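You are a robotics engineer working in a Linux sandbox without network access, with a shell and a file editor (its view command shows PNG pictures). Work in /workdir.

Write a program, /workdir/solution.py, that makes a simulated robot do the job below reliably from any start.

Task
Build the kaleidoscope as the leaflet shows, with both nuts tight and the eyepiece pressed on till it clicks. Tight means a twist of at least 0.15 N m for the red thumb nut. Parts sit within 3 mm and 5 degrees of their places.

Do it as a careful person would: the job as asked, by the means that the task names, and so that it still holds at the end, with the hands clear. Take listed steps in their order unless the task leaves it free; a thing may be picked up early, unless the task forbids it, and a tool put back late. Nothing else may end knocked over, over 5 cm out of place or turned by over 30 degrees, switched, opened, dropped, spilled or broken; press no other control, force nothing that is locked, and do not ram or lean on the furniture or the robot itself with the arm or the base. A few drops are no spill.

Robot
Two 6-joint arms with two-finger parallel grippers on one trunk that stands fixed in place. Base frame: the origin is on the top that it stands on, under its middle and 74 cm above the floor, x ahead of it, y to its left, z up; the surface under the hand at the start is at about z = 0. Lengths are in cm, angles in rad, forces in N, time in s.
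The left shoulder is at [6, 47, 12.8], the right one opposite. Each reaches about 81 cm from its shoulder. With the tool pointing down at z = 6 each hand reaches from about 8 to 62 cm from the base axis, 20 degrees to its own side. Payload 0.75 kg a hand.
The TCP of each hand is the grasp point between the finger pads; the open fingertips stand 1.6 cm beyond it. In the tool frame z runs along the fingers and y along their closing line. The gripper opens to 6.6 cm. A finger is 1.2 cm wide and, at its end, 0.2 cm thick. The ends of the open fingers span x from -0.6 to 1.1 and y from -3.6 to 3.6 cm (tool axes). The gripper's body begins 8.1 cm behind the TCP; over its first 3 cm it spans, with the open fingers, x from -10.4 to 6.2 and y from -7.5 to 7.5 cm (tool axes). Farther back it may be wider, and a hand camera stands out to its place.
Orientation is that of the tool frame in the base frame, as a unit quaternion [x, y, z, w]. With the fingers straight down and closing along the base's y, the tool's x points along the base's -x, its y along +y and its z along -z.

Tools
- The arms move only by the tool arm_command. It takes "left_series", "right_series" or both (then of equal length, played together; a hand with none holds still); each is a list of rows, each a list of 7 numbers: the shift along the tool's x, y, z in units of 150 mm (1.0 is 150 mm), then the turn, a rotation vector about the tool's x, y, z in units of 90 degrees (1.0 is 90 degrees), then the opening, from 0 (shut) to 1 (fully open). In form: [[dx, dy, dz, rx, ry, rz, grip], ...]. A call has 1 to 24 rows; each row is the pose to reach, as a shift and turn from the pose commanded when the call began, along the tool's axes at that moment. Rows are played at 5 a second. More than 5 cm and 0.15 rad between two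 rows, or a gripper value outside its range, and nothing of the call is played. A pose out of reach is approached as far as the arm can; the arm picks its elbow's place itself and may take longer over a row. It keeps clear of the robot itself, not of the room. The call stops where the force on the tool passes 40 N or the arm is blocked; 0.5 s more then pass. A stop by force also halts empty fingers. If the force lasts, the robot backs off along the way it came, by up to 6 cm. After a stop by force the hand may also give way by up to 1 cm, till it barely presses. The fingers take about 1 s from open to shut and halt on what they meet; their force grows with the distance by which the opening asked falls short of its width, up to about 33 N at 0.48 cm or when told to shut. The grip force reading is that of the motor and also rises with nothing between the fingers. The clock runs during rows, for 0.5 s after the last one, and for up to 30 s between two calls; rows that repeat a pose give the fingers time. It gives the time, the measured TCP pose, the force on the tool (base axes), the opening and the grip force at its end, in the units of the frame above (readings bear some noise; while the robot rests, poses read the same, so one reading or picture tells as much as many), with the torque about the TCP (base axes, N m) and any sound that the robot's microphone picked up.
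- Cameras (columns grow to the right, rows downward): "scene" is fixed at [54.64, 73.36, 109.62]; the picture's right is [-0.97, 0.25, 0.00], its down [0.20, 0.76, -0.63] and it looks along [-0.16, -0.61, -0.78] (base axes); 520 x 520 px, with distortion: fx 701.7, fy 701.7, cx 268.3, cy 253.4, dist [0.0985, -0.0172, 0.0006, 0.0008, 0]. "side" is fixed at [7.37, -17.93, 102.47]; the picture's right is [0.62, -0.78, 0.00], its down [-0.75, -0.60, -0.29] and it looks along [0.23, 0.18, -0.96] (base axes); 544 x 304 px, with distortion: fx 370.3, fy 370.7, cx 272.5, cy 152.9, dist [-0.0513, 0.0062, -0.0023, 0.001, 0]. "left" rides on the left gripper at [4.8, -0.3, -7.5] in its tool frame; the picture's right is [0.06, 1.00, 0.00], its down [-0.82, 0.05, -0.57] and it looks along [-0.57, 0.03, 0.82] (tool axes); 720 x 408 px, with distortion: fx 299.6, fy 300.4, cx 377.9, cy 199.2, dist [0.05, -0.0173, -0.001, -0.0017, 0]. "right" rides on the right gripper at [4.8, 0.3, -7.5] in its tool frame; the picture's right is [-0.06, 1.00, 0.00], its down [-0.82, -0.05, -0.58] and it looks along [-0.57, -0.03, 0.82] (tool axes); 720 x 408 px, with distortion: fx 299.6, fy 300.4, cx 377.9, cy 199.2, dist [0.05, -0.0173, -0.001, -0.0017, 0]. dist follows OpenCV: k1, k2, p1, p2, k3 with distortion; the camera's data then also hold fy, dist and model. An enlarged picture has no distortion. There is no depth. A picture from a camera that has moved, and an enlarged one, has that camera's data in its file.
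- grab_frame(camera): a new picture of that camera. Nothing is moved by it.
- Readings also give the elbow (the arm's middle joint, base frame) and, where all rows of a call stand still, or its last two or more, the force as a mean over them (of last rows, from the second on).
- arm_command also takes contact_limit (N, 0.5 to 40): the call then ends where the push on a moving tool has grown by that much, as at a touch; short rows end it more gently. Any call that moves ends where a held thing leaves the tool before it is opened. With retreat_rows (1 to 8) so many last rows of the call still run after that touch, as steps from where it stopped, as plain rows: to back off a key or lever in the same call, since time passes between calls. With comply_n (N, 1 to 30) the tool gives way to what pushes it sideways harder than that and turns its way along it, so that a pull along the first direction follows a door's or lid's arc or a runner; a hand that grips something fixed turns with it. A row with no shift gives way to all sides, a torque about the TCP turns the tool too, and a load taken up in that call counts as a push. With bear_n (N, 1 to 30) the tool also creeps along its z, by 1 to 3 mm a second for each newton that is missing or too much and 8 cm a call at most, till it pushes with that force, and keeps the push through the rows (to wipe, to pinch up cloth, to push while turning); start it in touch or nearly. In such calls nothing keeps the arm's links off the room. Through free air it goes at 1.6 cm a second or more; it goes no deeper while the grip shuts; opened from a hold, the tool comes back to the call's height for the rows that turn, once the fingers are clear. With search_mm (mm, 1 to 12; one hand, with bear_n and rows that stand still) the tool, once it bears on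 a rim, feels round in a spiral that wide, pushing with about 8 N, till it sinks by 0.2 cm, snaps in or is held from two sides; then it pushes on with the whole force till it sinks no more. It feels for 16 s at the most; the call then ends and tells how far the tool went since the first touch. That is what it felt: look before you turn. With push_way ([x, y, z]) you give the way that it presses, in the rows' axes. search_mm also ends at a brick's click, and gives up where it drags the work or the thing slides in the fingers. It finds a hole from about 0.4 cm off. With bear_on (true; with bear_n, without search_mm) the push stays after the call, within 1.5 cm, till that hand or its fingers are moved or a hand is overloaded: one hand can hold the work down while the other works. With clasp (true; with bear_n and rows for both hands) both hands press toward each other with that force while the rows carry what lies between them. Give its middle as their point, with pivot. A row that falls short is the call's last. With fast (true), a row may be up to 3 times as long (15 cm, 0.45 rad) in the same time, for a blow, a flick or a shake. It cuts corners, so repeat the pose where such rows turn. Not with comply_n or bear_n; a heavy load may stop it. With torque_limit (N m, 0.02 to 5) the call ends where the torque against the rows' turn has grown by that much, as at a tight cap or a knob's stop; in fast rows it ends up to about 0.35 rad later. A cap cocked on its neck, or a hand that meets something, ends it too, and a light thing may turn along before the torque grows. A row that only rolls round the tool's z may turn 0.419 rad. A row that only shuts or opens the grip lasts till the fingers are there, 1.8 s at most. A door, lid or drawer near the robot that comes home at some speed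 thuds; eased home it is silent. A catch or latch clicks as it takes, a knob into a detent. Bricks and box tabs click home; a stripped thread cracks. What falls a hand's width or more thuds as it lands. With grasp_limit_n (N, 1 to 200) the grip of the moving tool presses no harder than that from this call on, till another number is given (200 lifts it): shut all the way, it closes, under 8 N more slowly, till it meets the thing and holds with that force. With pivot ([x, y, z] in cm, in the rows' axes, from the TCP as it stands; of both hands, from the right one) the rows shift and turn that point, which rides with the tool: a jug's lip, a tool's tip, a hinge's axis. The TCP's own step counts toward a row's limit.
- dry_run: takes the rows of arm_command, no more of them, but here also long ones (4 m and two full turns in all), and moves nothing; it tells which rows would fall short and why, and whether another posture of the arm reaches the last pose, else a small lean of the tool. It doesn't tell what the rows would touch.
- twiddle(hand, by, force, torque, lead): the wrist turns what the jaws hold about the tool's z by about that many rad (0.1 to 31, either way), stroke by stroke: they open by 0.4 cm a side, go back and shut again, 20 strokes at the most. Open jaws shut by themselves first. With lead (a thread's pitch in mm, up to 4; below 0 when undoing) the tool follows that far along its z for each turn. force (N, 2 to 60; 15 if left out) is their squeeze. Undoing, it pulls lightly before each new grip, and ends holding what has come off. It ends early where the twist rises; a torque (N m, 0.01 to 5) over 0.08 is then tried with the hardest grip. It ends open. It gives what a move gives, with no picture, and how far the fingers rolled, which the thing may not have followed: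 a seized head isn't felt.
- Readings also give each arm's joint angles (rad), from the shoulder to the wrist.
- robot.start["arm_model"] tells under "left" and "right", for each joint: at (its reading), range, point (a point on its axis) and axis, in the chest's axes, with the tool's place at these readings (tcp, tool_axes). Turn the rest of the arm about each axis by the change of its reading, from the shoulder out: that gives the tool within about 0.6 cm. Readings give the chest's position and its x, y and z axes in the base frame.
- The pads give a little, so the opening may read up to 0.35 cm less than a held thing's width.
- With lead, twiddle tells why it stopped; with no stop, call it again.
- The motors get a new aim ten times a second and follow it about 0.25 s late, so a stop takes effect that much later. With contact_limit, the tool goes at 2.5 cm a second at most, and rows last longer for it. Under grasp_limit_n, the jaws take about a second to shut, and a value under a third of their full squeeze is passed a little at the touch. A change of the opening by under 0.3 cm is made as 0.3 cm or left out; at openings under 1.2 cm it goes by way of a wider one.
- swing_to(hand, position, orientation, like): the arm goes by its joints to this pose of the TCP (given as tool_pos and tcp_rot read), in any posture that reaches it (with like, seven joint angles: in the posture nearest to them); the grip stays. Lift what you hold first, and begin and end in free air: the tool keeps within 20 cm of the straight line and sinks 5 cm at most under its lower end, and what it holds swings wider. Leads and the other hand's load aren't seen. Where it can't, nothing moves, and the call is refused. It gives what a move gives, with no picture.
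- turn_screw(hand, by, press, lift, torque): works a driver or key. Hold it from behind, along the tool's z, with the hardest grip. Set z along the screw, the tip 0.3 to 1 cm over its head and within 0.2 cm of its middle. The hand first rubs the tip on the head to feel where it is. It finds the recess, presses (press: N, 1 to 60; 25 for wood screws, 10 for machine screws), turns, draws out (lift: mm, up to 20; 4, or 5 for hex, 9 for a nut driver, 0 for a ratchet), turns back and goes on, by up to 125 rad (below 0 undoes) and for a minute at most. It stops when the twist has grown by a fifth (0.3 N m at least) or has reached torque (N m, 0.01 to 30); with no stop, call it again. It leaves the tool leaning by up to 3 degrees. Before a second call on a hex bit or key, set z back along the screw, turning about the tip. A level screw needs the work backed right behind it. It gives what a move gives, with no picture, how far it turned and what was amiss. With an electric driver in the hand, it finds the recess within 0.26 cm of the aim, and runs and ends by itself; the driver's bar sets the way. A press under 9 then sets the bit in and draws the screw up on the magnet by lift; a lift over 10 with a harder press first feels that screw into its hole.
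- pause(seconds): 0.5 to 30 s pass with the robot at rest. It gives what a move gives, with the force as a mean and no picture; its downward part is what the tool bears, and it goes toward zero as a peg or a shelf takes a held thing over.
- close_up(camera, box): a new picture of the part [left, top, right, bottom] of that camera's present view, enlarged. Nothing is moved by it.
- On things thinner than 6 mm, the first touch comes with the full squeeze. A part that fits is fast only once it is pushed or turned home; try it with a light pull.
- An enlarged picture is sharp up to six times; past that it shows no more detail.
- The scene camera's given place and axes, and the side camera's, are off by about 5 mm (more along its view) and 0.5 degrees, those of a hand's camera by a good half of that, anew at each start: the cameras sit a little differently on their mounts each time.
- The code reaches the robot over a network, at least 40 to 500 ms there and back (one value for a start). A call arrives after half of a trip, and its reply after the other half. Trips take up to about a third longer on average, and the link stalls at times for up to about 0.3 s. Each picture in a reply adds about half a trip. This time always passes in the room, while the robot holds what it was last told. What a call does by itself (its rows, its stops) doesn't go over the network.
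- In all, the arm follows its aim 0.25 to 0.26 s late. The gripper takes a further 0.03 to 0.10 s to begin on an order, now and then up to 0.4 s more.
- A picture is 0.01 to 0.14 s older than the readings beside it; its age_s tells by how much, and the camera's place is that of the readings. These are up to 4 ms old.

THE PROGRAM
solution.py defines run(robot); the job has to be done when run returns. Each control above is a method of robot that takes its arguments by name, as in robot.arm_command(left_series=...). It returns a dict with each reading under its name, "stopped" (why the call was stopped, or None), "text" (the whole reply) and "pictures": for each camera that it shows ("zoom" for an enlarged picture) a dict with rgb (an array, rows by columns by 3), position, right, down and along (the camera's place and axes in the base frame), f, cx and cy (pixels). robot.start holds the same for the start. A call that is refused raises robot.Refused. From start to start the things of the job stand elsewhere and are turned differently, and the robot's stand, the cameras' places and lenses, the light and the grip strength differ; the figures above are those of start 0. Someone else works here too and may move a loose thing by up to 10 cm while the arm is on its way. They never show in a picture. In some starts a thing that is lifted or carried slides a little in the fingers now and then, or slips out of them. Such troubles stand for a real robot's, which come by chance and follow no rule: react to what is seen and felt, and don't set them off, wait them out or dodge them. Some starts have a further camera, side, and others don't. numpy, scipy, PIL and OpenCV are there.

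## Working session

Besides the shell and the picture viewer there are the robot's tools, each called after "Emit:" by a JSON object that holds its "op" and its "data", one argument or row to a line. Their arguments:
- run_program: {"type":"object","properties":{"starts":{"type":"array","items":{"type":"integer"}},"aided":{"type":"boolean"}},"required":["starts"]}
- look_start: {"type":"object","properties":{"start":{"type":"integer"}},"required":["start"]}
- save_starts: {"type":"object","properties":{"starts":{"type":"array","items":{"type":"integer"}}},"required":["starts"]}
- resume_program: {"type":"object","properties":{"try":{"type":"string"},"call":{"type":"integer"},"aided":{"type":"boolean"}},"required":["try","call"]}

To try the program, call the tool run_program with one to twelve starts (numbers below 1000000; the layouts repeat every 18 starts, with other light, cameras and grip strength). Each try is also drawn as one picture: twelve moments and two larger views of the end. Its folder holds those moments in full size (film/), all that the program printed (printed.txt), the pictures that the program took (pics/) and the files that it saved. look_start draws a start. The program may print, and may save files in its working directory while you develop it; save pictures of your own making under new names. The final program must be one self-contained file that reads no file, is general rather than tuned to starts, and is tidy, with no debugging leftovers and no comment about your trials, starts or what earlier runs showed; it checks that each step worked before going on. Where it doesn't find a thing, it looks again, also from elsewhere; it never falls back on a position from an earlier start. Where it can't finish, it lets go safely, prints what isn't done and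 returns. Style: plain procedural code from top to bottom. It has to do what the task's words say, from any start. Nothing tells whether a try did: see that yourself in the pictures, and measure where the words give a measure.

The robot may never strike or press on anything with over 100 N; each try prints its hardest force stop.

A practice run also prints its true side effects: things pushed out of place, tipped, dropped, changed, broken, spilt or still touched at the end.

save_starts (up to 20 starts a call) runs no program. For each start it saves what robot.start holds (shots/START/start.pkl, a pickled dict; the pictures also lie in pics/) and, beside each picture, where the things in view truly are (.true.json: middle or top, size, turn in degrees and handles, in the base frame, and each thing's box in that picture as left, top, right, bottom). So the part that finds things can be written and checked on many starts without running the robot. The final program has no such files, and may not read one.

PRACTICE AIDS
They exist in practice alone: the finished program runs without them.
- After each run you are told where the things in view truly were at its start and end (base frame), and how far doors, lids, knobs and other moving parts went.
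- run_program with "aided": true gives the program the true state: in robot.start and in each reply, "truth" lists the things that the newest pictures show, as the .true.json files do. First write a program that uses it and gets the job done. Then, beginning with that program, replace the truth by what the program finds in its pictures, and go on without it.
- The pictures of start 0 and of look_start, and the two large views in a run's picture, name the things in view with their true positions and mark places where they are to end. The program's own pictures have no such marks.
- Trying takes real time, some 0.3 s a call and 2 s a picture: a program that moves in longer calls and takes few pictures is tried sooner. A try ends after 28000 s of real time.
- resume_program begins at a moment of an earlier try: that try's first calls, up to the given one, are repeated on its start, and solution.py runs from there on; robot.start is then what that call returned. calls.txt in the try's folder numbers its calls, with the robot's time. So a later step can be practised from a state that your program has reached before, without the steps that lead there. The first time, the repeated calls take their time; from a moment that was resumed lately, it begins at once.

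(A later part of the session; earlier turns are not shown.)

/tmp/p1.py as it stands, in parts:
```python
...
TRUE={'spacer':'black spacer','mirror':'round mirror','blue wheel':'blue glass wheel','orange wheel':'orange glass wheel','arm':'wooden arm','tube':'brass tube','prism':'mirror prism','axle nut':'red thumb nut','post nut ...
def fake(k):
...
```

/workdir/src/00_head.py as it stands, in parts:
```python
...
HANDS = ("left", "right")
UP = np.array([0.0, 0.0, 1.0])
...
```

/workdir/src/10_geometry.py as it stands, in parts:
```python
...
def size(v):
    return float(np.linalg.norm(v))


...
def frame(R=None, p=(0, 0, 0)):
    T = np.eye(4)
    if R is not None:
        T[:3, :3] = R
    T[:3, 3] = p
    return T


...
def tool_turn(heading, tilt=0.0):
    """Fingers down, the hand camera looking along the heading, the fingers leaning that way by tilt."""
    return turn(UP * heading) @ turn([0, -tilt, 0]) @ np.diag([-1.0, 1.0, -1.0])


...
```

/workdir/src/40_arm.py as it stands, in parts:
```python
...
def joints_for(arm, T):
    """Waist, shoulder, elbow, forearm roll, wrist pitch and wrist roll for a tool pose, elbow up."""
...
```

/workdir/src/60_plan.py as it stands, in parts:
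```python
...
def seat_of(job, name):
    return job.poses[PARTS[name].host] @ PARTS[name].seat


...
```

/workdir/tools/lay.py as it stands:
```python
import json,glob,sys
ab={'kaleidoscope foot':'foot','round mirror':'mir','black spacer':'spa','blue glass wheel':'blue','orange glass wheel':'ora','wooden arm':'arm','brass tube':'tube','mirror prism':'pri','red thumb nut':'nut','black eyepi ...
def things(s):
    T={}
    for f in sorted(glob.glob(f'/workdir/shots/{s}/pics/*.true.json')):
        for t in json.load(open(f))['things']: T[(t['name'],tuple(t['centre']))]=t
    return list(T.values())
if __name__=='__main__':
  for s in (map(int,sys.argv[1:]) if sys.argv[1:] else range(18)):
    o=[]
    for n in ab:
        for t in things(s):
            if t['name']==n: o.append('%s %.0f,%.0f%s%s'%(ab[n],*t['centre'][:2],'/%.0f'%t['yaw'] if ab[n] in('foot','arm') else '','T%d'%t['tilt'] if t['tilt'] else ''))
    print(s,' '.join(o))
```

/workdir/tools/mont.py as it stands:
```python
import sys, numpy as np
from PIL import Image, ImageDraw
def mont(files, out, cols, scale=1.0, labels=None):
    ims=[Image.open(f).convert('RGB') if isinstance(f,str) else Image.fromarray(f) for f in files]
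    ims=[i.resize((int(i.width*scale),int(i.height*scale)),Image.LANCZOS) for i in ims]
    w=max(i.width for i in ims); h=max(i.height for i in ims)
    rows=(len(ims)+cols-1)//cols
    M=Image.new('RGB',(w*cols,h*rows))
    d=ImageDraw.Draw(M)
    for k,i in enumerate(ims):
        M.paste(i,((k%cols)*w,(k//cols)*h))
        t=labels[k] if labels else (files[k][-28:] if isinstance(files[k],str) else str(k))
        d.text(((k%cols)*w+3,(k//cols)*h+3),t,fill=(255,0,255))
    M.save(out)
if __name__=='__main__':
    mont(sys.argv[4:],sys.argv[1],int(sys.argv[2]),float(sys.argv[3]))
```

```bash
cd /workdir && cat exp/h3.py exp/e14.py tools/x.sh tools/sv.py; cat /tmp/p1.py; ls runs | tail -30
```

```text
# ======== dev harness
import pickle, time, os
np.set_printoptions(precision=2,suppress=True,linewidth=200)
TRUE={'spacer':'black spacer','mirror':'round mirror','blue wheel':'blue glass wheel','orange wheel':'orange glass wheel','arm':'wooden arm','tube':'brass tube','prism':'mirror prism','axle nut':'red thumb nut','post nut':'red thumb nut','eyepiece':'black eyepiece'}
DEV=SimpleNamespace(t=0,n=0,job=None,fits=0,verbose=True,truth=None,depth=0,save=True)
class Count:
    def __init__(s,r): s.r=r; s.start=r.start; s.Refused=r.Refused; DEV.truth=r.start.get('truth')
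    def __getattr__(s,k):
        f=getattr(s.r,k)
        def g(**kw):
            DEV.n+=1; r=f(**kw); DEV.last=r; DEV.t=r.get('t',DEV.t)
            if r.get('truth'): DEV.truth=r['truth']
            ex=[l for l in r['text'].split('\n') if l and not l.startswith(('left','right','chest','t:','truth'))] if k not in('grab_frame','close_up') else []
            if ex: say('   !',k,ex)
            return r
        return g
def say(*a):
    with open('log.txt','a') as f: print('%4.0f #%d'%(DEV.t,DEV.n),' '*DEV.depth,*a,file=f)
def pack(v):
    v=SimpleNamespace(**{**vars(v),'blockers':[(SimpleNamespace(solids=s.solids,balls=s.balls),T) for s,T in v.blockers]})
    d=dict(v.__dict__); d['gain']=getattr(v,'gain',np.ones(3)); d['image']=cv2.imencode('.jpg',np.clip(v.image/d['gain']+.5,0,255).astype(np.uint8),[cv2.IMWRITE_JPEG_QUALITY,95,cv2.IMWRITE_JPEG_SAMPLING_FACTOR,cv2.IMWRITE_JPEG_SAMPLING_FACTOR_444])[1]
    return {k:x for k,x in d.items() if k in('image','f','centre','width','height','holder','mount','blockers','camera','gain')}
def store(tag,**d):
    DEV.fits+=1
    if DEV.save: pickle.dump(d,open('d%03d_%s.pkl'%(DEV.fits,tag.replace(' ','_')),'wb'))
    return DEV.fits
def truth_now(job,name):
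    for c in ('scene','side'):
        if c in job.mounts and DEV.truth:
            r=job.robot.grab_frame(camera=c); L=[t for t in r.get('truth',[]) if t['name']==TRUE.get(name,'kaleidoscope '+name)]
            if L:
                t=min(L,key=lambda t:size(np.array(t['centre'])-job.poses[name][:3,3]) if name in job.poses else 0); return t['centre'],t['yaw'],t['tilt'],t['foot_top_z']
def brief(x):
    if isinstance(x,dict) and 'text' in x: return 'stop' if x['stopped'] else 'ok'
    if isinstance(x,dict): return {k:round(float(v),2) for k,v in x.items()}
    if isinstance(x,SimpleNamespace) and hasattr(x,'grip'): return '%s lean %.0f cost %.1f open %.1f place %s'%(x.hand,np.arccos(np.clip(-x.grip[2,2],-1,1))/DEG,x.cost,x.opening,None if x.place is None else (x.place[:3,3],round(lean_of(x.place)/DEG)))
    if isinstance(x,list) and len(x)>6: return len(x)
    if isinstance(x,np.ndarray) and x.shape==(4,4): return x[:3,3]
    if isinstance(x,list) and x and not isinstance(x[0],str): return len(x)
    return x if not callable(x) else ''
def trace(*names,only_false=False):
    for n in names:
        def w(f,n=n):
            def g(job,*a,**k):
                DEV.depth+=1; t=time.process_time()
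                try: r=f(job,*a,**k)
                finally: DEV.depth-=1
                if not only_false or not r: say(n,*[brief(x) for x in a],'->',brief(r),'cpu %.1f'%(time.process_time()-t))
                return r
            return g
        if n in globals(): globals()[n]=w(globals()[n])
def state(job,h):
    r=DEV.last; return 'F %s T %s gap %s'%(r.get(h+'_contact_force'),r.get(h+'_ft_torque'),r.get(h+'_finger_gap'))
_adjust=adjust
def adjust(poses,shapes,sightings,ties,slack=.25):
    fit=_adjust(poses,shapes,sightings,ties,slack); DEV.fit=(poses,sightings,ties,fit); return fit
_sight=sight
def sight(job,hand,names,*a,**k):
    before=dict(job.poses); m=_sight(job,hand,names,*a,**k); poses,si,ties,fit=DEV.fit; V=list({id(v):v for v,_ in si}.values())
    n=store('sight_'+names[-1],views=[pack(v) for v in V],before=before,start=poses,after=fit.poses,names=list(m),ties=ties,matches=m)
    o=[]
    for x in m:
        e=pose_error(inv(before[x])@fit.poses[x]); o.append('%s %.2f/%.0f mm%s deg%s'%(x,m[x],match(fit,x)[1],((fit.poses[x][:3,3]-before[x][:3,3])*10).round(1),(e[:3]/DEG).round(1)))
    say(' sight d%d'%n,hand,' | '.join(o)); return m
_glide=glide
def glide(job,hand,goal,stride=1.5,**k):
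    r=_glide(job,hand,goal,stride,**k)
    if stride==.8: L=job.arms[hand].load; say('  glide err mm',((job.poses[hand][:3,3]-goal[:3,3])*10).round(1),'over seat %.2f'%height_over_seat(job,L) if L else '',state(job,hand))
    return r
_settle=settle
def settle(job,hand,goal,*a,**k):
    n=DEV.n; r=_settle(job,hand,goal,*a,**k); say('  settle',r,DEV.n-n,((job.poses[hand][:3,3]-goal[:3,3])*10).round(1)); return r
_roll=roll
def roll(job,hand,angle,*a,**k):
    t=DEV.t; q=job.arms[hand].joints[5]; p=job.poses[hand][:3,3]; r=_roll(job,hand,angle,*a,**k)
    if angle>0: say('  roll %.2f went %.2f in %.1fs'%(angle,job.arms[hand].joints[5]-q,DEV.t-t),((job.poses[hand][:3,3]-p)*10).round(1),state(job,hand))
    return r
_seated=is_seated
def is_seated(job,hand,name,height):
    r=_seated(job,hand,name,height); off=inv(PARTS[name].seat)@job.seats[name]; say('is_seated',name,r,off[:3,3],'lean %.1f yaw %.1f'%(lean_of(off)/DEG,heading_of(off[:3,0])/DEG),'truth',truth_now(job,name),'foot',truth_now(job,'foot')); return r
_balance=balance
def balance(job,view,*a):
    _balance(job,view,*a); view.gain=FELT_LEVEL/job.greys.get(view.camera,np.full(3,FELT_LEVEL))
_look=look_round
def look_round(job,*a,**k):
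    V=_look(job,*a,**k); say('look_round d%d'%store('round',views=[pack(v) for v in V],poses=dict(job.poses),truth=job.robot.start.get('truth'),now=DEV.truth),len(V)); return V
trace('mount_part','plan_move','pick_up','put_down','insert','screw_down','calibrate_arms','search_for','set_aside','press_on','find_foot_again','lose','fit_mount','find_station','find_fixture','find_part')
trace('travel',only_false=True)
def variant():
    for k in range(99):
        try: os.mkdir('/tmp/var/%d'%k); print('VARIANT',k); return k
        except FileExistsError: pass
TRUE={'spacer':'black spacer','mirror':'round mirror','blue wheel':'blue glass wheel','orange wheel':'orange glass wheel','arm':'wooden arm','tube':'brass tube','prism':'mirror prism','axle nut':'red thumb nut','post nut':'red thumb nut','eyepiece':'black eyepiece'}
def truth_poses(d,shapes,biased=True):
    th=list(d['truth']); th+=[t for t in d.get('now') or [] if not any(u['name']==t['name'] and size(np.subtract(u['centre'],t['centre']))<1 for u in th)]
    g=lambda n:[t for t in th if t['name']==n]; P={}; info={}
    b=g('kaleidoscope board')[0]; P['board']=P['leaflet']=frame(turn_z((b['yaw']+90)*DEG),[*b['centre'][:2],0]); f=g('kaleidoscope foot')[0]; P['foot']=frame(turn_z(f['yaw']*DEG),[*f['centre'][:2],1])
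    for n,tn in TRUE.items():
        if len(g(tn))>(n=='post nut'):
            t=g(tn)[n=='post nut']; H=shapes[n].cloud[:,2].max(); info[n]=t
            P[n]=frame(turn_z((t['yaw']+90*(n=='prism'))*DEG)@turn_y(t['tilt']*DEG),t['centre'])@frame(None,[0,0,-H/2])
    if biased:
        bias=d['poses']['foot']@inv(P['foot']); P={n:bias@T for n,T in P.items()}
    P['base']=np.eye(4)
    return P,info

def run(robot):
    job=new_job(Count(robot)); views=survey(job)
    if not views: say('NO SURVEY'); return
    d=dict(views=[pack(v) for v in views],poses=dict(job.poses),truth=robot.start['truth'],now=DEV.truth); store('survey',**d)
    P,info=truth_poses(d,job.shapes); say('board',pose_error(inv(P['board'])@job.poses['board']),'errors',*[a.errors[:6]/DEG for a in job.arms.values()])
    cells=grid(MIDDLE,[38,60],.5)
    for n in ('orange wheel','blue wheel','arm','tube','axle nut','post nut','eyepiece','prism','spacer','mirror'):
        if n not in P: continue
        job.lowest=0; L=likely_places(job,views,n,cells,[0]); job.lowest=13
        true=[x for x in P if (x==n or 'nut' in x and 'nut' in n) and x not in job.poses]
        dist=lambda T:min(size(middle_of(job,n,T)-middle_of(job,x,P[x])) for x in true)
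        rank=next((i for i,T in enumerate(L) if dist(T)<2.5),-1); say(n,'rank',rank,len(L))
        T0=L[rank] if rank>=0 else P[n]; x=min(true,key=lambda x:size(middle_of(job,n,T0)-middle_of(job,x,P[x])))
        todo=[T0]+[T for T in L if dist(T)>=2.5 and size(T[:2,3]-MIDDLE[:2])<45][:1]*(n in('spacer','mirror','eyepiece','post nut'))
        for k,T in enumerate(todo):
            c=middle_of(job,n,T); r=np.linalg.norm(apply(T,job.shapes[n].cloud)-c,axis=1).max()
            V=_look(job,c+box_corners([-.7]*3,[.7]*3),2,c+box_corners([-r-.3]*3,[r+.3]*3))
            store('close',views=[pack(v) for v in V],poses=dict(job.poses),name=n,start=T,real=k==0,true=P[x],info=info[x])
        job.poses[x]=P[x]
        if x!=n: job.poses[n]=job.poses.pop(x); P[n],P[x],info[n],info[x]=P[x],P[n],info[x],info[n]
    store('pair',views=[pack(still_view(job,c,p)) for c in job.mounts for p in (None,points_of(job,'eyepiece'),points_of(job,'foot'))])
    say('done',list(DEV.last))
#!/bin/bash
cd /workdir; cat src/*.py "$@" > solution.py; python3 -m py_compile solution.py && echo built $(wc -l < solution.py)
"""sv.py run n1 n2 .. : draws stored sightings with the fitted edges -> view/sv.png"""
from dev import *
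load(globals(),'00','10','20','25','30','40','45','50')
if __name__=='__main__':
    shapes=all_shapes(); run=glob.glob('/workdir/runs/%s*'%sys.argv[1])[0]; ims=[]
    for n in sys.argv[2:]:
        d=pickle.load(open(glob.glob(run+'/d%03d_*'%int(n))[0],'rb'))
        for v in d['views']:
            v=unpack(v); im=draw(v,d['after'],shapes,d['names']) if 'after' in d else draw(v,{},shapes,[])
            cv2.putText(im,'%s %s'%(n,v.holder),(4,16),0,.6,(255,255,0),2); ims.append(im)
    mont(ims,'/workdir/view/sv.png',2,1)
from dev import *
from lay import things
load(globals(),'00','10','20','25','30','40','45','50','60','70')
TRUE={'spacer':'black spacer','mirror':'round mirror','blue wheel':'blue glass wheel','orange wheel':'orange glass wheel','arm':'wooden arm','tube':'brass tube','prism':'mirror prism','axle nut':'red thumb nut','post nut':'red thumb nut','eyepiece':'black eyepiece'}
def fake(k):
    s=pickle.load(open(f'shots/{k}/start.pkl','rb')); th=things(k)
    job=SimpleNamespace(arms={h:new_arm(s,h) for h in HANDS},poses={'base':np.eye(4)},shapes=all_shapes(),seats={},lowest=0,clutter=np.zeros((0,3)),mounts={})
    take_readings(job,s)
    g=lambda n:[t for t in th if n in t['name']]
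    b=g('board')[0]; job.poses['board']=job.poses['leaflet']=frame(turn_z((b['yaw']+90)*DEG),[*b['centre'][:2],0]); f=g('foot')[0]; job.poses['foot']=frame(turn_z(f['yaw']*DEG),[*f['centre'][:2],1])
    for n,tn in TRUE.items():
        t=g(tn)[n=='post nut']; H=job.shapes[n].cloud[:,2].max()
        job.poses[n]=frame(turn_z(t['yaw']*DEG)@turn_y(t['tilt']*DEG),t['centre'])@frame(None,[0,0,-H/2])
    for h,arm in job.arms.items():
        job.mounts[h]=arm.read_mount; T=looking_pose(job,h,job.poses['foot'][:3,3]+UP*7,(-80 if h=='left' else 80)*DEG,33*DEG,44); set_reading(job,h,T)
    return job
if __name__=='__main__':
  for k in map(int,sys.argv[1:]):
    job=fake(k); o=[]; t0=time.time()
    for n in PARTS:
        s=n+':'
        for hop in range(4):
            m=plan_move(job,n)
            if m is None: s+=' NONE'; break
            s+=' %s%.0f(%.1f)%s'%(m.hand[0],np.arccos(np.clip(-m.grip[2,2],-1,1))/DEG,m.cost,'' if m.place is None else '>%d,%d/%d'%(*m.place[:2,3],lean_of(m.place)/DEG))
            if m.place is None: break
            job.poses[n]=m.place
        job.poses[n]=seat_of(job,n); o.append(s)
    print(k,'%.0fs'%(time.time()-t0),'; '.join(o),flush=True)
016_start6
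017_start0
017_start1
017_start10
017_start11
017_start12
017_start2
017_start3
017_start4
017_start5
017_start7
017_start8
017_start9
018_start13
018_start14
018_start15
018_start16
018_start17
019_start0
019_start1
019_start13
019_start16
019_start2
019_start3
019_start4
019_start5
019_start6
019_start7
019_start8
019_start9
```

View /workdir/start0/pics/000_scene.png

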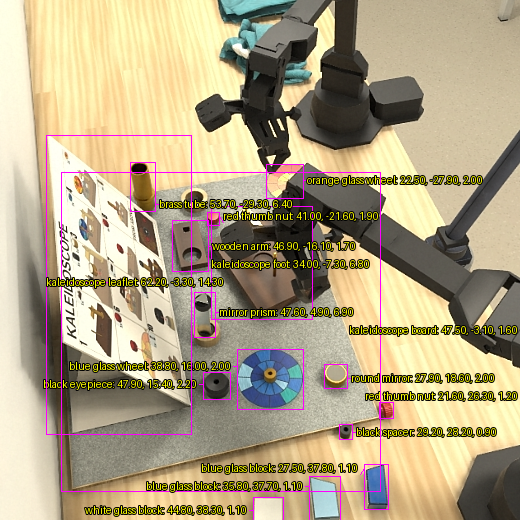

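```bash
cd /workdir && cat runs/019_start9/log.txt | head -60; ls runs/016_start6 | head; grep -n "roll\|is_seated\|!" runs/016_start6/printed.txt | head -60 | cut -c1-220
```

```text
calls.txt
d001_first.pkl
d002_round.pkl
d003_sight_arm.pkl
d004_sight_arm.pkl
d005_sight_arm.pkl
d006_sight_post_nut.pkl
d007_sight_post_nut.pkl
d008_sight_post_nut.pkl
d009_sight_post_nut.pkl
16: 145 #81   is_seated arm True [-0.    0.02  0.02] lean 0.2 yaw 0.2 truth ([29.7, -7.2, 10.9], -90.0, 0, [10.2, 11.6]) foot ([29.7, -4.0, 6.8], -90.0, 0, [1.0, 12.5])
27: 173 #103   is_seated post nut True [-0.01 -0.04  0.58] lean 1.0 yaw -15.6 truth ([29.7, -10.8, 13.1], -106.0, 0, [12.2, 14.0]) foot ([29.7, -4.0, 6.8], -90.0, 0, [1.0, 12.5])
31: 189 #111     roll 5.60 went 5.59 in 3.7s [-0.3  0.7 -0.9] F [0.9, 1.5, 3.8] T [0.01, -0.03, -0.01] gap 2.24
34: 201 #119     roll 5.60 went 5.59 in 3.4s [-0.2 -0.2 -0.9] F [1.5, 1.8, 2.6] T [0.09, 0.16, -0.02] gap 2.24
37: 217 #130     roll 5.60 went 5.59 in 3.4s [-0.9 -0.5 -0.1] F [1.4, 1.4, -0.9] T [0.16, -0.07, 0.0] gap 2.28
40: 228 #137     roll 5.60 went 5.58 in 3.5s [-1.4 -0.5 -0.7] F [1.0, 3.8, 0.5] T [-0.01, 0.05, 0.04] gap 2.24
43: 239 #144     roll 5.60 went 5.60 in 3.5s [-0.5 -0.4 -0.9] F [1.7, 2.9, 0.1] T [-0.13, 0.04, 0.06] gap 2.24
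46: 252 #153     roll 5.60 went 5.58 in 3.6s [ 0.3 -0.  -1.2] F [-2.4, -3.6, -0.1] T [0.06, 0.07, 0.02] gap 2.28
49: 263 #160      ! arm_command ['stopped in row 14 (right hand): the torque grew by the amount asked; the commanded pose is now the measured one']
50: 263 #160     roll 5.60 went 4.64 in 3.4s [-6.   2.8 -0.7] F [-3.4, 0.2, 0.0] T [0.16, -0.11, -0.1] gap 2.05
52: 266 #166   is_seated post nut True [-0.03 -0.01  0.  ] lean 0.5 yaw -18.7 truth ([29.3, -11.2, 12.5], -123.0, 0, [11.6, 13.4]) foot ([29.5, -4.4, 6.8], -92.0, 0, [1.0, 12.5])
62: 307 #183       ! arm_command ['the right tool went since the first touch: [-0.03, -0.1, -0.43]']
71: 324 #201   is_seated tube True [-0.1  -0.01  0.11] lean 0.5 yaw -151.5 truth ([29.6, -4.6, 13.8], 101.0, 0, [8.4, 19.2]) foot ([29.5, -4.4, 6.8], -92.0, 0, [1.0, 12.5])
87: 376 #223      ! arm_command ['the right tool went since the first touch: [0.1, -0.03, -0.03]']
99: 415 #239      ! arm_command ['the right tool went since the first touch: [0.05, -0.02, -0.01]']
111: 455 #256      ! arm_command ['the right tool went since the first touch: [-0.06, 0.02, -0.03]']
123: 495 #272      ! arm_command ['the right tool went since the first touch: [0.02, 0.04, -0.03]']
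127: 500 #276     ! arm_command ['heard: thud']
129: 502 #281  is_seated prism False [ 0.82 -0.55 10.43] lean 0.6 yaw -119.8 truth ([29.5, -4.6, 14.6], -82.0, 0, [8.7, 20.5]) foot ([29.6, -4.4, 6.8], -92.0, 0, [1.0, 12.5])
138: 558 #306      ! arm_command ['the left tool went since the first touch: [0.09, -0.2, 0.0]']
144: 588 #315      ! arm_command ['the left tool went since the first touch: [0.14, -0.13, 0.0]']
150: 622 #328      ! arm_command ['the left tool went since the first touch: [0.06, -0.03, -0.02]']
156: 653 #339      ! arm_command ['the left tool went since the first touch: [0.34, -0.33, 0.04]']
161: 658 #345     ! arm_command ['heard: snap']
168: 667 #360  is_seated eyepiece False [-0.02 -0.02  0.83] lean 0.5 yaw 85.8 truth ([29.7, -4.6, 20.4], -156.0, 0, [19.2, 21.5]) foot ([29.6, -4.4, 6.8], -92.0, 0, [1.0, 12.5])cat: runs/019_start9/log.txt: No such file or directory
```

```bash
cd /workdir && ls -d runs/016* runs/019*; for d in runs/016_*; do echo $d; grep -n "snap\|click" -B7 -A3 $d/printed.txt | cut -c1-170 | head -14; done | head -90; ls runs/019_start9 | head -30
```

```text
runs/016_start6
runs/019_start0
runs/019_start1
runs/019_start13
runs/019_start16
runs/019_start2
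runs/019_start3
runs/019_start4
runs/019_start5
runs/019_start6
runs/019_start7
runs/019_start8
runs/019_start9
runs/016_start6
154- 634 #337     glide err mm [-0.1 -0.3  0.5] over seat 1.55 F [4.4, -4.6, 1.5] T [0.1, 0.02, -0.11] gap 4.19
155- 636 #338     glide err mm [ 0.8  0.  10.6] over seat 0.88 F [-3.3, 2.6, 5.7] T [-0.07, 0.03, 0.1] gap 4.19
156- 653 #339      ! arm_command ['the left tool went since the first touch: [0.34, -0.33, 0.04]']
157- 655 #340     glide err mm [  7.    1.8 -24. ] over seat 1.38 F [-6.0, 5.2, -2.1] T [-0.04, -0.12, 0.08] gap 4.19
158- 655 #340  insert left eyepiece 1.5707963267948966 -> False cpu 2.1
159- 655 #342  ([30.6, -4.7, 21.0], -156.0, 1, [19.8, 22.2]) ([29.9, -4.6, 14.0], 103.0, 5, [8.4, 19.6])
160- 657 #344  push 6 [-3.7 -1.7 -4.8] F [-3.7, 2.4, 18.1] T [0.01, 0.16, 0.06] gap 4.19 ([30.2, -4.8, 20.5], -156.0, 1, [19.3, 21.7])
161: 658 #345     ! arm_command ['heard: snap']
162- 658 #346  push 12 [-5.3 -1.3 -6. ] F [-4.0, 3.1, 22.4] T [0.01, 0.4, 0.04] gap 4.22 ([30.0, -4.8, 20.4], -156.0, 2, [19.2, 21.7])
163- 660 #348  push 18 [-6.4 -0.5 -7.7] F [-5.9, 4.2, 23.1] T [-0.09, 0.33, 0.09] gap 4.19 ([29.9, -4.7, 20.4], -157.0, 2, [19.2, 21.6])
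164- 661 #350  push 24 [-7.3  0.  -9. ] F [-8.7, 4.8, 23.9] T [-0.29, 0.27, 0.13] gap 4.19 ([29.8, -4.6, 20.4], -157.0, 1, [19.2, 21.6])
calls.txt
d001_round.pkl
d002_survey.pkl
d003_close.pkl
d004_close.pkl
d005_close.pkl
d006_close.pkl
d007_close.pkl
d008_close.pkl
d009_close.pkl
d010_close.pkl
d011_close.pkl
d012_close.pkl
d013_close.pkl
d014_close.pkl
d015_close.pkl
d016_close.pkl
d017_pair.pkl
film
film.png
pics
printed.txt
solution.py
```

```bash
cd /workdir && ls src exp tools && cat tools/dev.py
```

```text
exp:
e10.py
e11.py
e12.py
e13.py
e14.py
e2.py
e3.py
e4.py
e5.py
e6.py
e7.py
e8.py
e9.py
h1.py
h2.py
h3.py
lib0.py
stub.py

src:
00_head.py
10_geometry.py
20_solids.py
25_shapes.py
30_vision.py
40_arm.py
45_moves.py
50_look.py
55_find.py
60_plan.py
62_survey.py
70_work.py
80_run.py

tools:
dev.py
geocal.py
lay.py
mk.sh
mont.py
sv.py
tr.py
x.sh
import sys,pickle,glob,json,time
sys.path.insert(0,'/workdir/tools')
from mont import mont
def load(g,*names):
    for n in names:
        for f in sorted(glob.glob(f'/workdir/src/{n}*.py')): exec(compile(open(f).read(),f,'exec'),g)
    import numpy as np, cv2
    np.set_printoptions(precision=3,suppress=True,linewidth=170)
    def cam_of(p):
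        R=np.stack([p['right'],p['down'],p['along']],1); u,_,vt=np.linalg.svd(R)
        return g['frame'](u@vt,p['position'])
    def draw(view,poses,shapes,names=None,fit=None,gamma=0.8,up=1):
        im=(255*(np.clip(view.image,0,255)/255)**gamma).astype(np.uint8)
        if up>1: im=cv2.resize(im,None,fx=up,fy=up,interpolation=cv2.INTER_CUBIC)
        for n in names or []:
            s=g['edge_samples'](view,n,poses,shapes,5)
            for p in s.pixels: cv2.circle(im,tuple(int(x) for x in np.round(((p+.5)*up-.5)*16)),10,(0,255,255),-1,cv2.LINE_AA,4)
        if fit:
            for s in fit.groups:
                if s.view is view:
                    px=g['project'](view,g['apply'](g['inv'](fit.poses[view.holder]@view.mount)@fit.poses[s.name],s.points))
                    for p,w in zip(px,s.support): cv2.circle(im,tuple(int(x) for x in np.round(((p+.5)*up-.5)*16)),12,(0,255,0) if w>.5 else (255,0,255),-1,cv2.LINE_AA,4)
        return im
    g.update(cam_of=cam_of,draw=draw)
def unpack(d):
    import numpy as np, cv2
    from types import SimpleNamespace
    v=SimpleNamespace(**d); v.image=cv2.imdecode(d['image'],1).astype(np.float32)
    v.image*=d.get('gain',1)
    for sh,_ in v.blockers:
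        if not hasattr(sh,'balls'):
            sh.balls=np.array([[*s.middle,s.radius] for s in sh.solids])
            for s in sh.solids: s.stuff=None
    return v
def survey(k,tag='round'):
    f=sorted(glob.glob('/workdir/runs/01[678]_start%d/d00?_%s.pkl'%(k,tag)))[0]
    d=pickle.load(open(f,'rb')); d['views']=[unpack(v) for v in d['views']]; return d
def closes(k,run='019'):
    for f in sorted(glob.glob('/workdir/runs/%s_start%d/d*_close.pkl'%(run,k))):
        d=pickle.load(open(f,'rb')); d['views']=[unpack(v) for v in d['views']]; d['file']=f.split('/')[-1][:4]; yield d
```

```bash
cd /workdir
cat > /tmp/q1.py <<'E'
from p1 import *
for k in range(18):
    job=fake(k); th=things(k)
    o=[(t['name'][:14],[round(x) for x in t['centre'][:2]]) for t in th if t['name'] not in TRUE.values() and 'kaleid' not in t['name'] and abs(t['centre'][1])<40]
    s=''
    for n in ('axle nut','post nut'):
        p=seat_of(job,n)[:3,3]; h=min(HANDS,key=lambda h:size(p-job.arms[h].shoulder)); arm=job.arms[h]
        s+=' %s %.0f'%(h[0],size((p-arm.shoulder)[:2]))
        for dz in (2.5,5.5):
            q=joints_for(arm,frame(tool_turn(0),p+UP*dz)); s+=' %.2f'%q[2]
    print(k,s,o)
print(arm.lengths,arm.limits)
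E
cd /workdir && PYTHONPATH=/tmp ./py /tmp/q1.py; cat py
```

```text
#!/bin/bash
cd /workdir; OMP_NUM_THREADS=1 OPENBLAS_NUM_THREADS=1 PYTHONPATH=/workdir/tools:$PYTHONPATH exec python3 "$@"Traceback (most recent call last):
  File "/tmp/q1.py", line 1, in <module>
    from p1 import *
  File "/tmp/p1.py", line 3, in <module>
    load(globals(),'00','10','20','25','30','40','45','50','60','70')
    ~~~~^^^^^^^^^^^^^^^^^^^^^^^^^^^^^^^^^^^^^^^^^^^^^^^^^^^^^^^^^^^^^
  File "/workdir/tools/dev.py", line 6, in load
    for f in sorted(glob.glob(f'/workdir/src/{n}*.py')): exec(compile(open(f).read(),f,'exec'),g)
                                                         ~~~~^^^^^^^^^^^^^^^^^^^^^^^^^^^^^^^^^^^^
  File "/workdir/src/00_head.py", line 11, in <module>
    import cv2
ModuleNotFoundError: No module named 'cv2'
```

```bash
cd /workdir && ./py /tmp/q1.py
```

```text
0  r 51 0.89 0.80 r 45 1.24 1.16 [('blue glass blo', [36, 38]), ('blue glass blo', [28, 38]), ('white glass bl', [45, 38])]
1  l 56 0.47 0.28 r 47 1.10 1.02 [('blue glass blo', [36, 33]), ('blue glass blo', [28, 33]), ('white glass bl', [45, 33])]
2  l 55 0.51 0.35 r 47 1.10 1.02 [('blue glass blo', [36, 33]), ('blue glass blo', [28, 33]), ('white glass bl', [45, 33])]
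3  r 51 0.90 0.81 r 43 1.32 1.24 [('blue glass blo', [36, 28]), ('blue glass blo', [28, 28]), ('white glass bl', [45, 28])]
4  l 52 0.86 0.77 r 51 0.85 0.74 [('blue glass blo', [28, 38]), ('blue glass blo', [36, 38]), ('white glass bl', [45, 38])]
5  l 49 1.05 0.97 r 48 1.03 0.94 [('blue glass blo', [31, 38]), ('white glass bl', [40, 38]), ('blue glass blo', [22, 38])]
6  l 53 0.78 0.68 r 43 1.30 1.22 [('blue glass blo', [31, 33]), ('blue glass blo', [22, 33]), ('white glass bl', [40, 33])]
7  r 46 1.23 1.16 l 51 0.85 0.74 [('blue glass blo', [36, 33]), ('blue glass blo', [28, 33]), ('white glass bl', [45, 33])]
8  r 52 0.86 0.77 r 43 1.30 1.22 [('blue glass blo', [36, 28]), ('blue glass blo', [28, 28]), ('white glass bl', [45, 28])]
9  l 49 1.05 0.97 r 48 1.03 0.94 [('blue glass blo', [31, 38]), ('white glass bl', [40, 38]), ('blue glass blo', [22, 38])]
10  l 49 1.03 0.95 r 45 1.21 1.12 [('blue glass blo', [31, 38]), ('white glass bl', [40, 38]), ('blue glass blo', [22, 38])]
11  l 49 1.06 0.98 r 47 1.08 1.00 [('blue glass blo', [31, 38]), ('white glass bl', [40, 38]), ('blue glass blo', [22, 38])]
12  l 50 0.96 0.88 r 46 1.16 1.08 [('white glass bl', [40, 38]), ('blue glass blo', [31, 38]), ('blue glass blo', [22, 38])]
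13  l 49 1.05 0.97 r 48 1.03 0.94 [('blue glass blo', [31, 38]), ('blue glass blo', [22, 38]), ('white glass bl', [40, 38])]
14  r 55 0.59 0.46 r 46 1.15 1.07 [('blue glass blo', [36, 33]), ('blue glass blo', [28, 33]), ('white glass bl', [45, 33])]
15  l 49 1.04 0.96 r 47 1.10 1.01 [('blue glass blo', [31, 38]), ('white glass bl', [40, 38]), ('blue glass blo', [22, 38])]
16  l 53 0.73 0.63 r 44 1.26 1.19 [('white glass bl', [40, 33]), ('blue glass blo', [31, 33]), ('blue glass blo', [22, 33])]
17  l 49 1.05 0.97 r 48 1.03 0.94 [('blue glass blo', [31, 38]), ('white glass bl', [40, 38]), ('blue glass blo', [22, 38])]
[30.584 30.    19.973] [[-3.054  3.055]
 [-1.619  1.417]
 [-0.161  2.911]
 [-3.055  3.054]
 [-1.833  2.199]
 [-3.054  3.055]]
```

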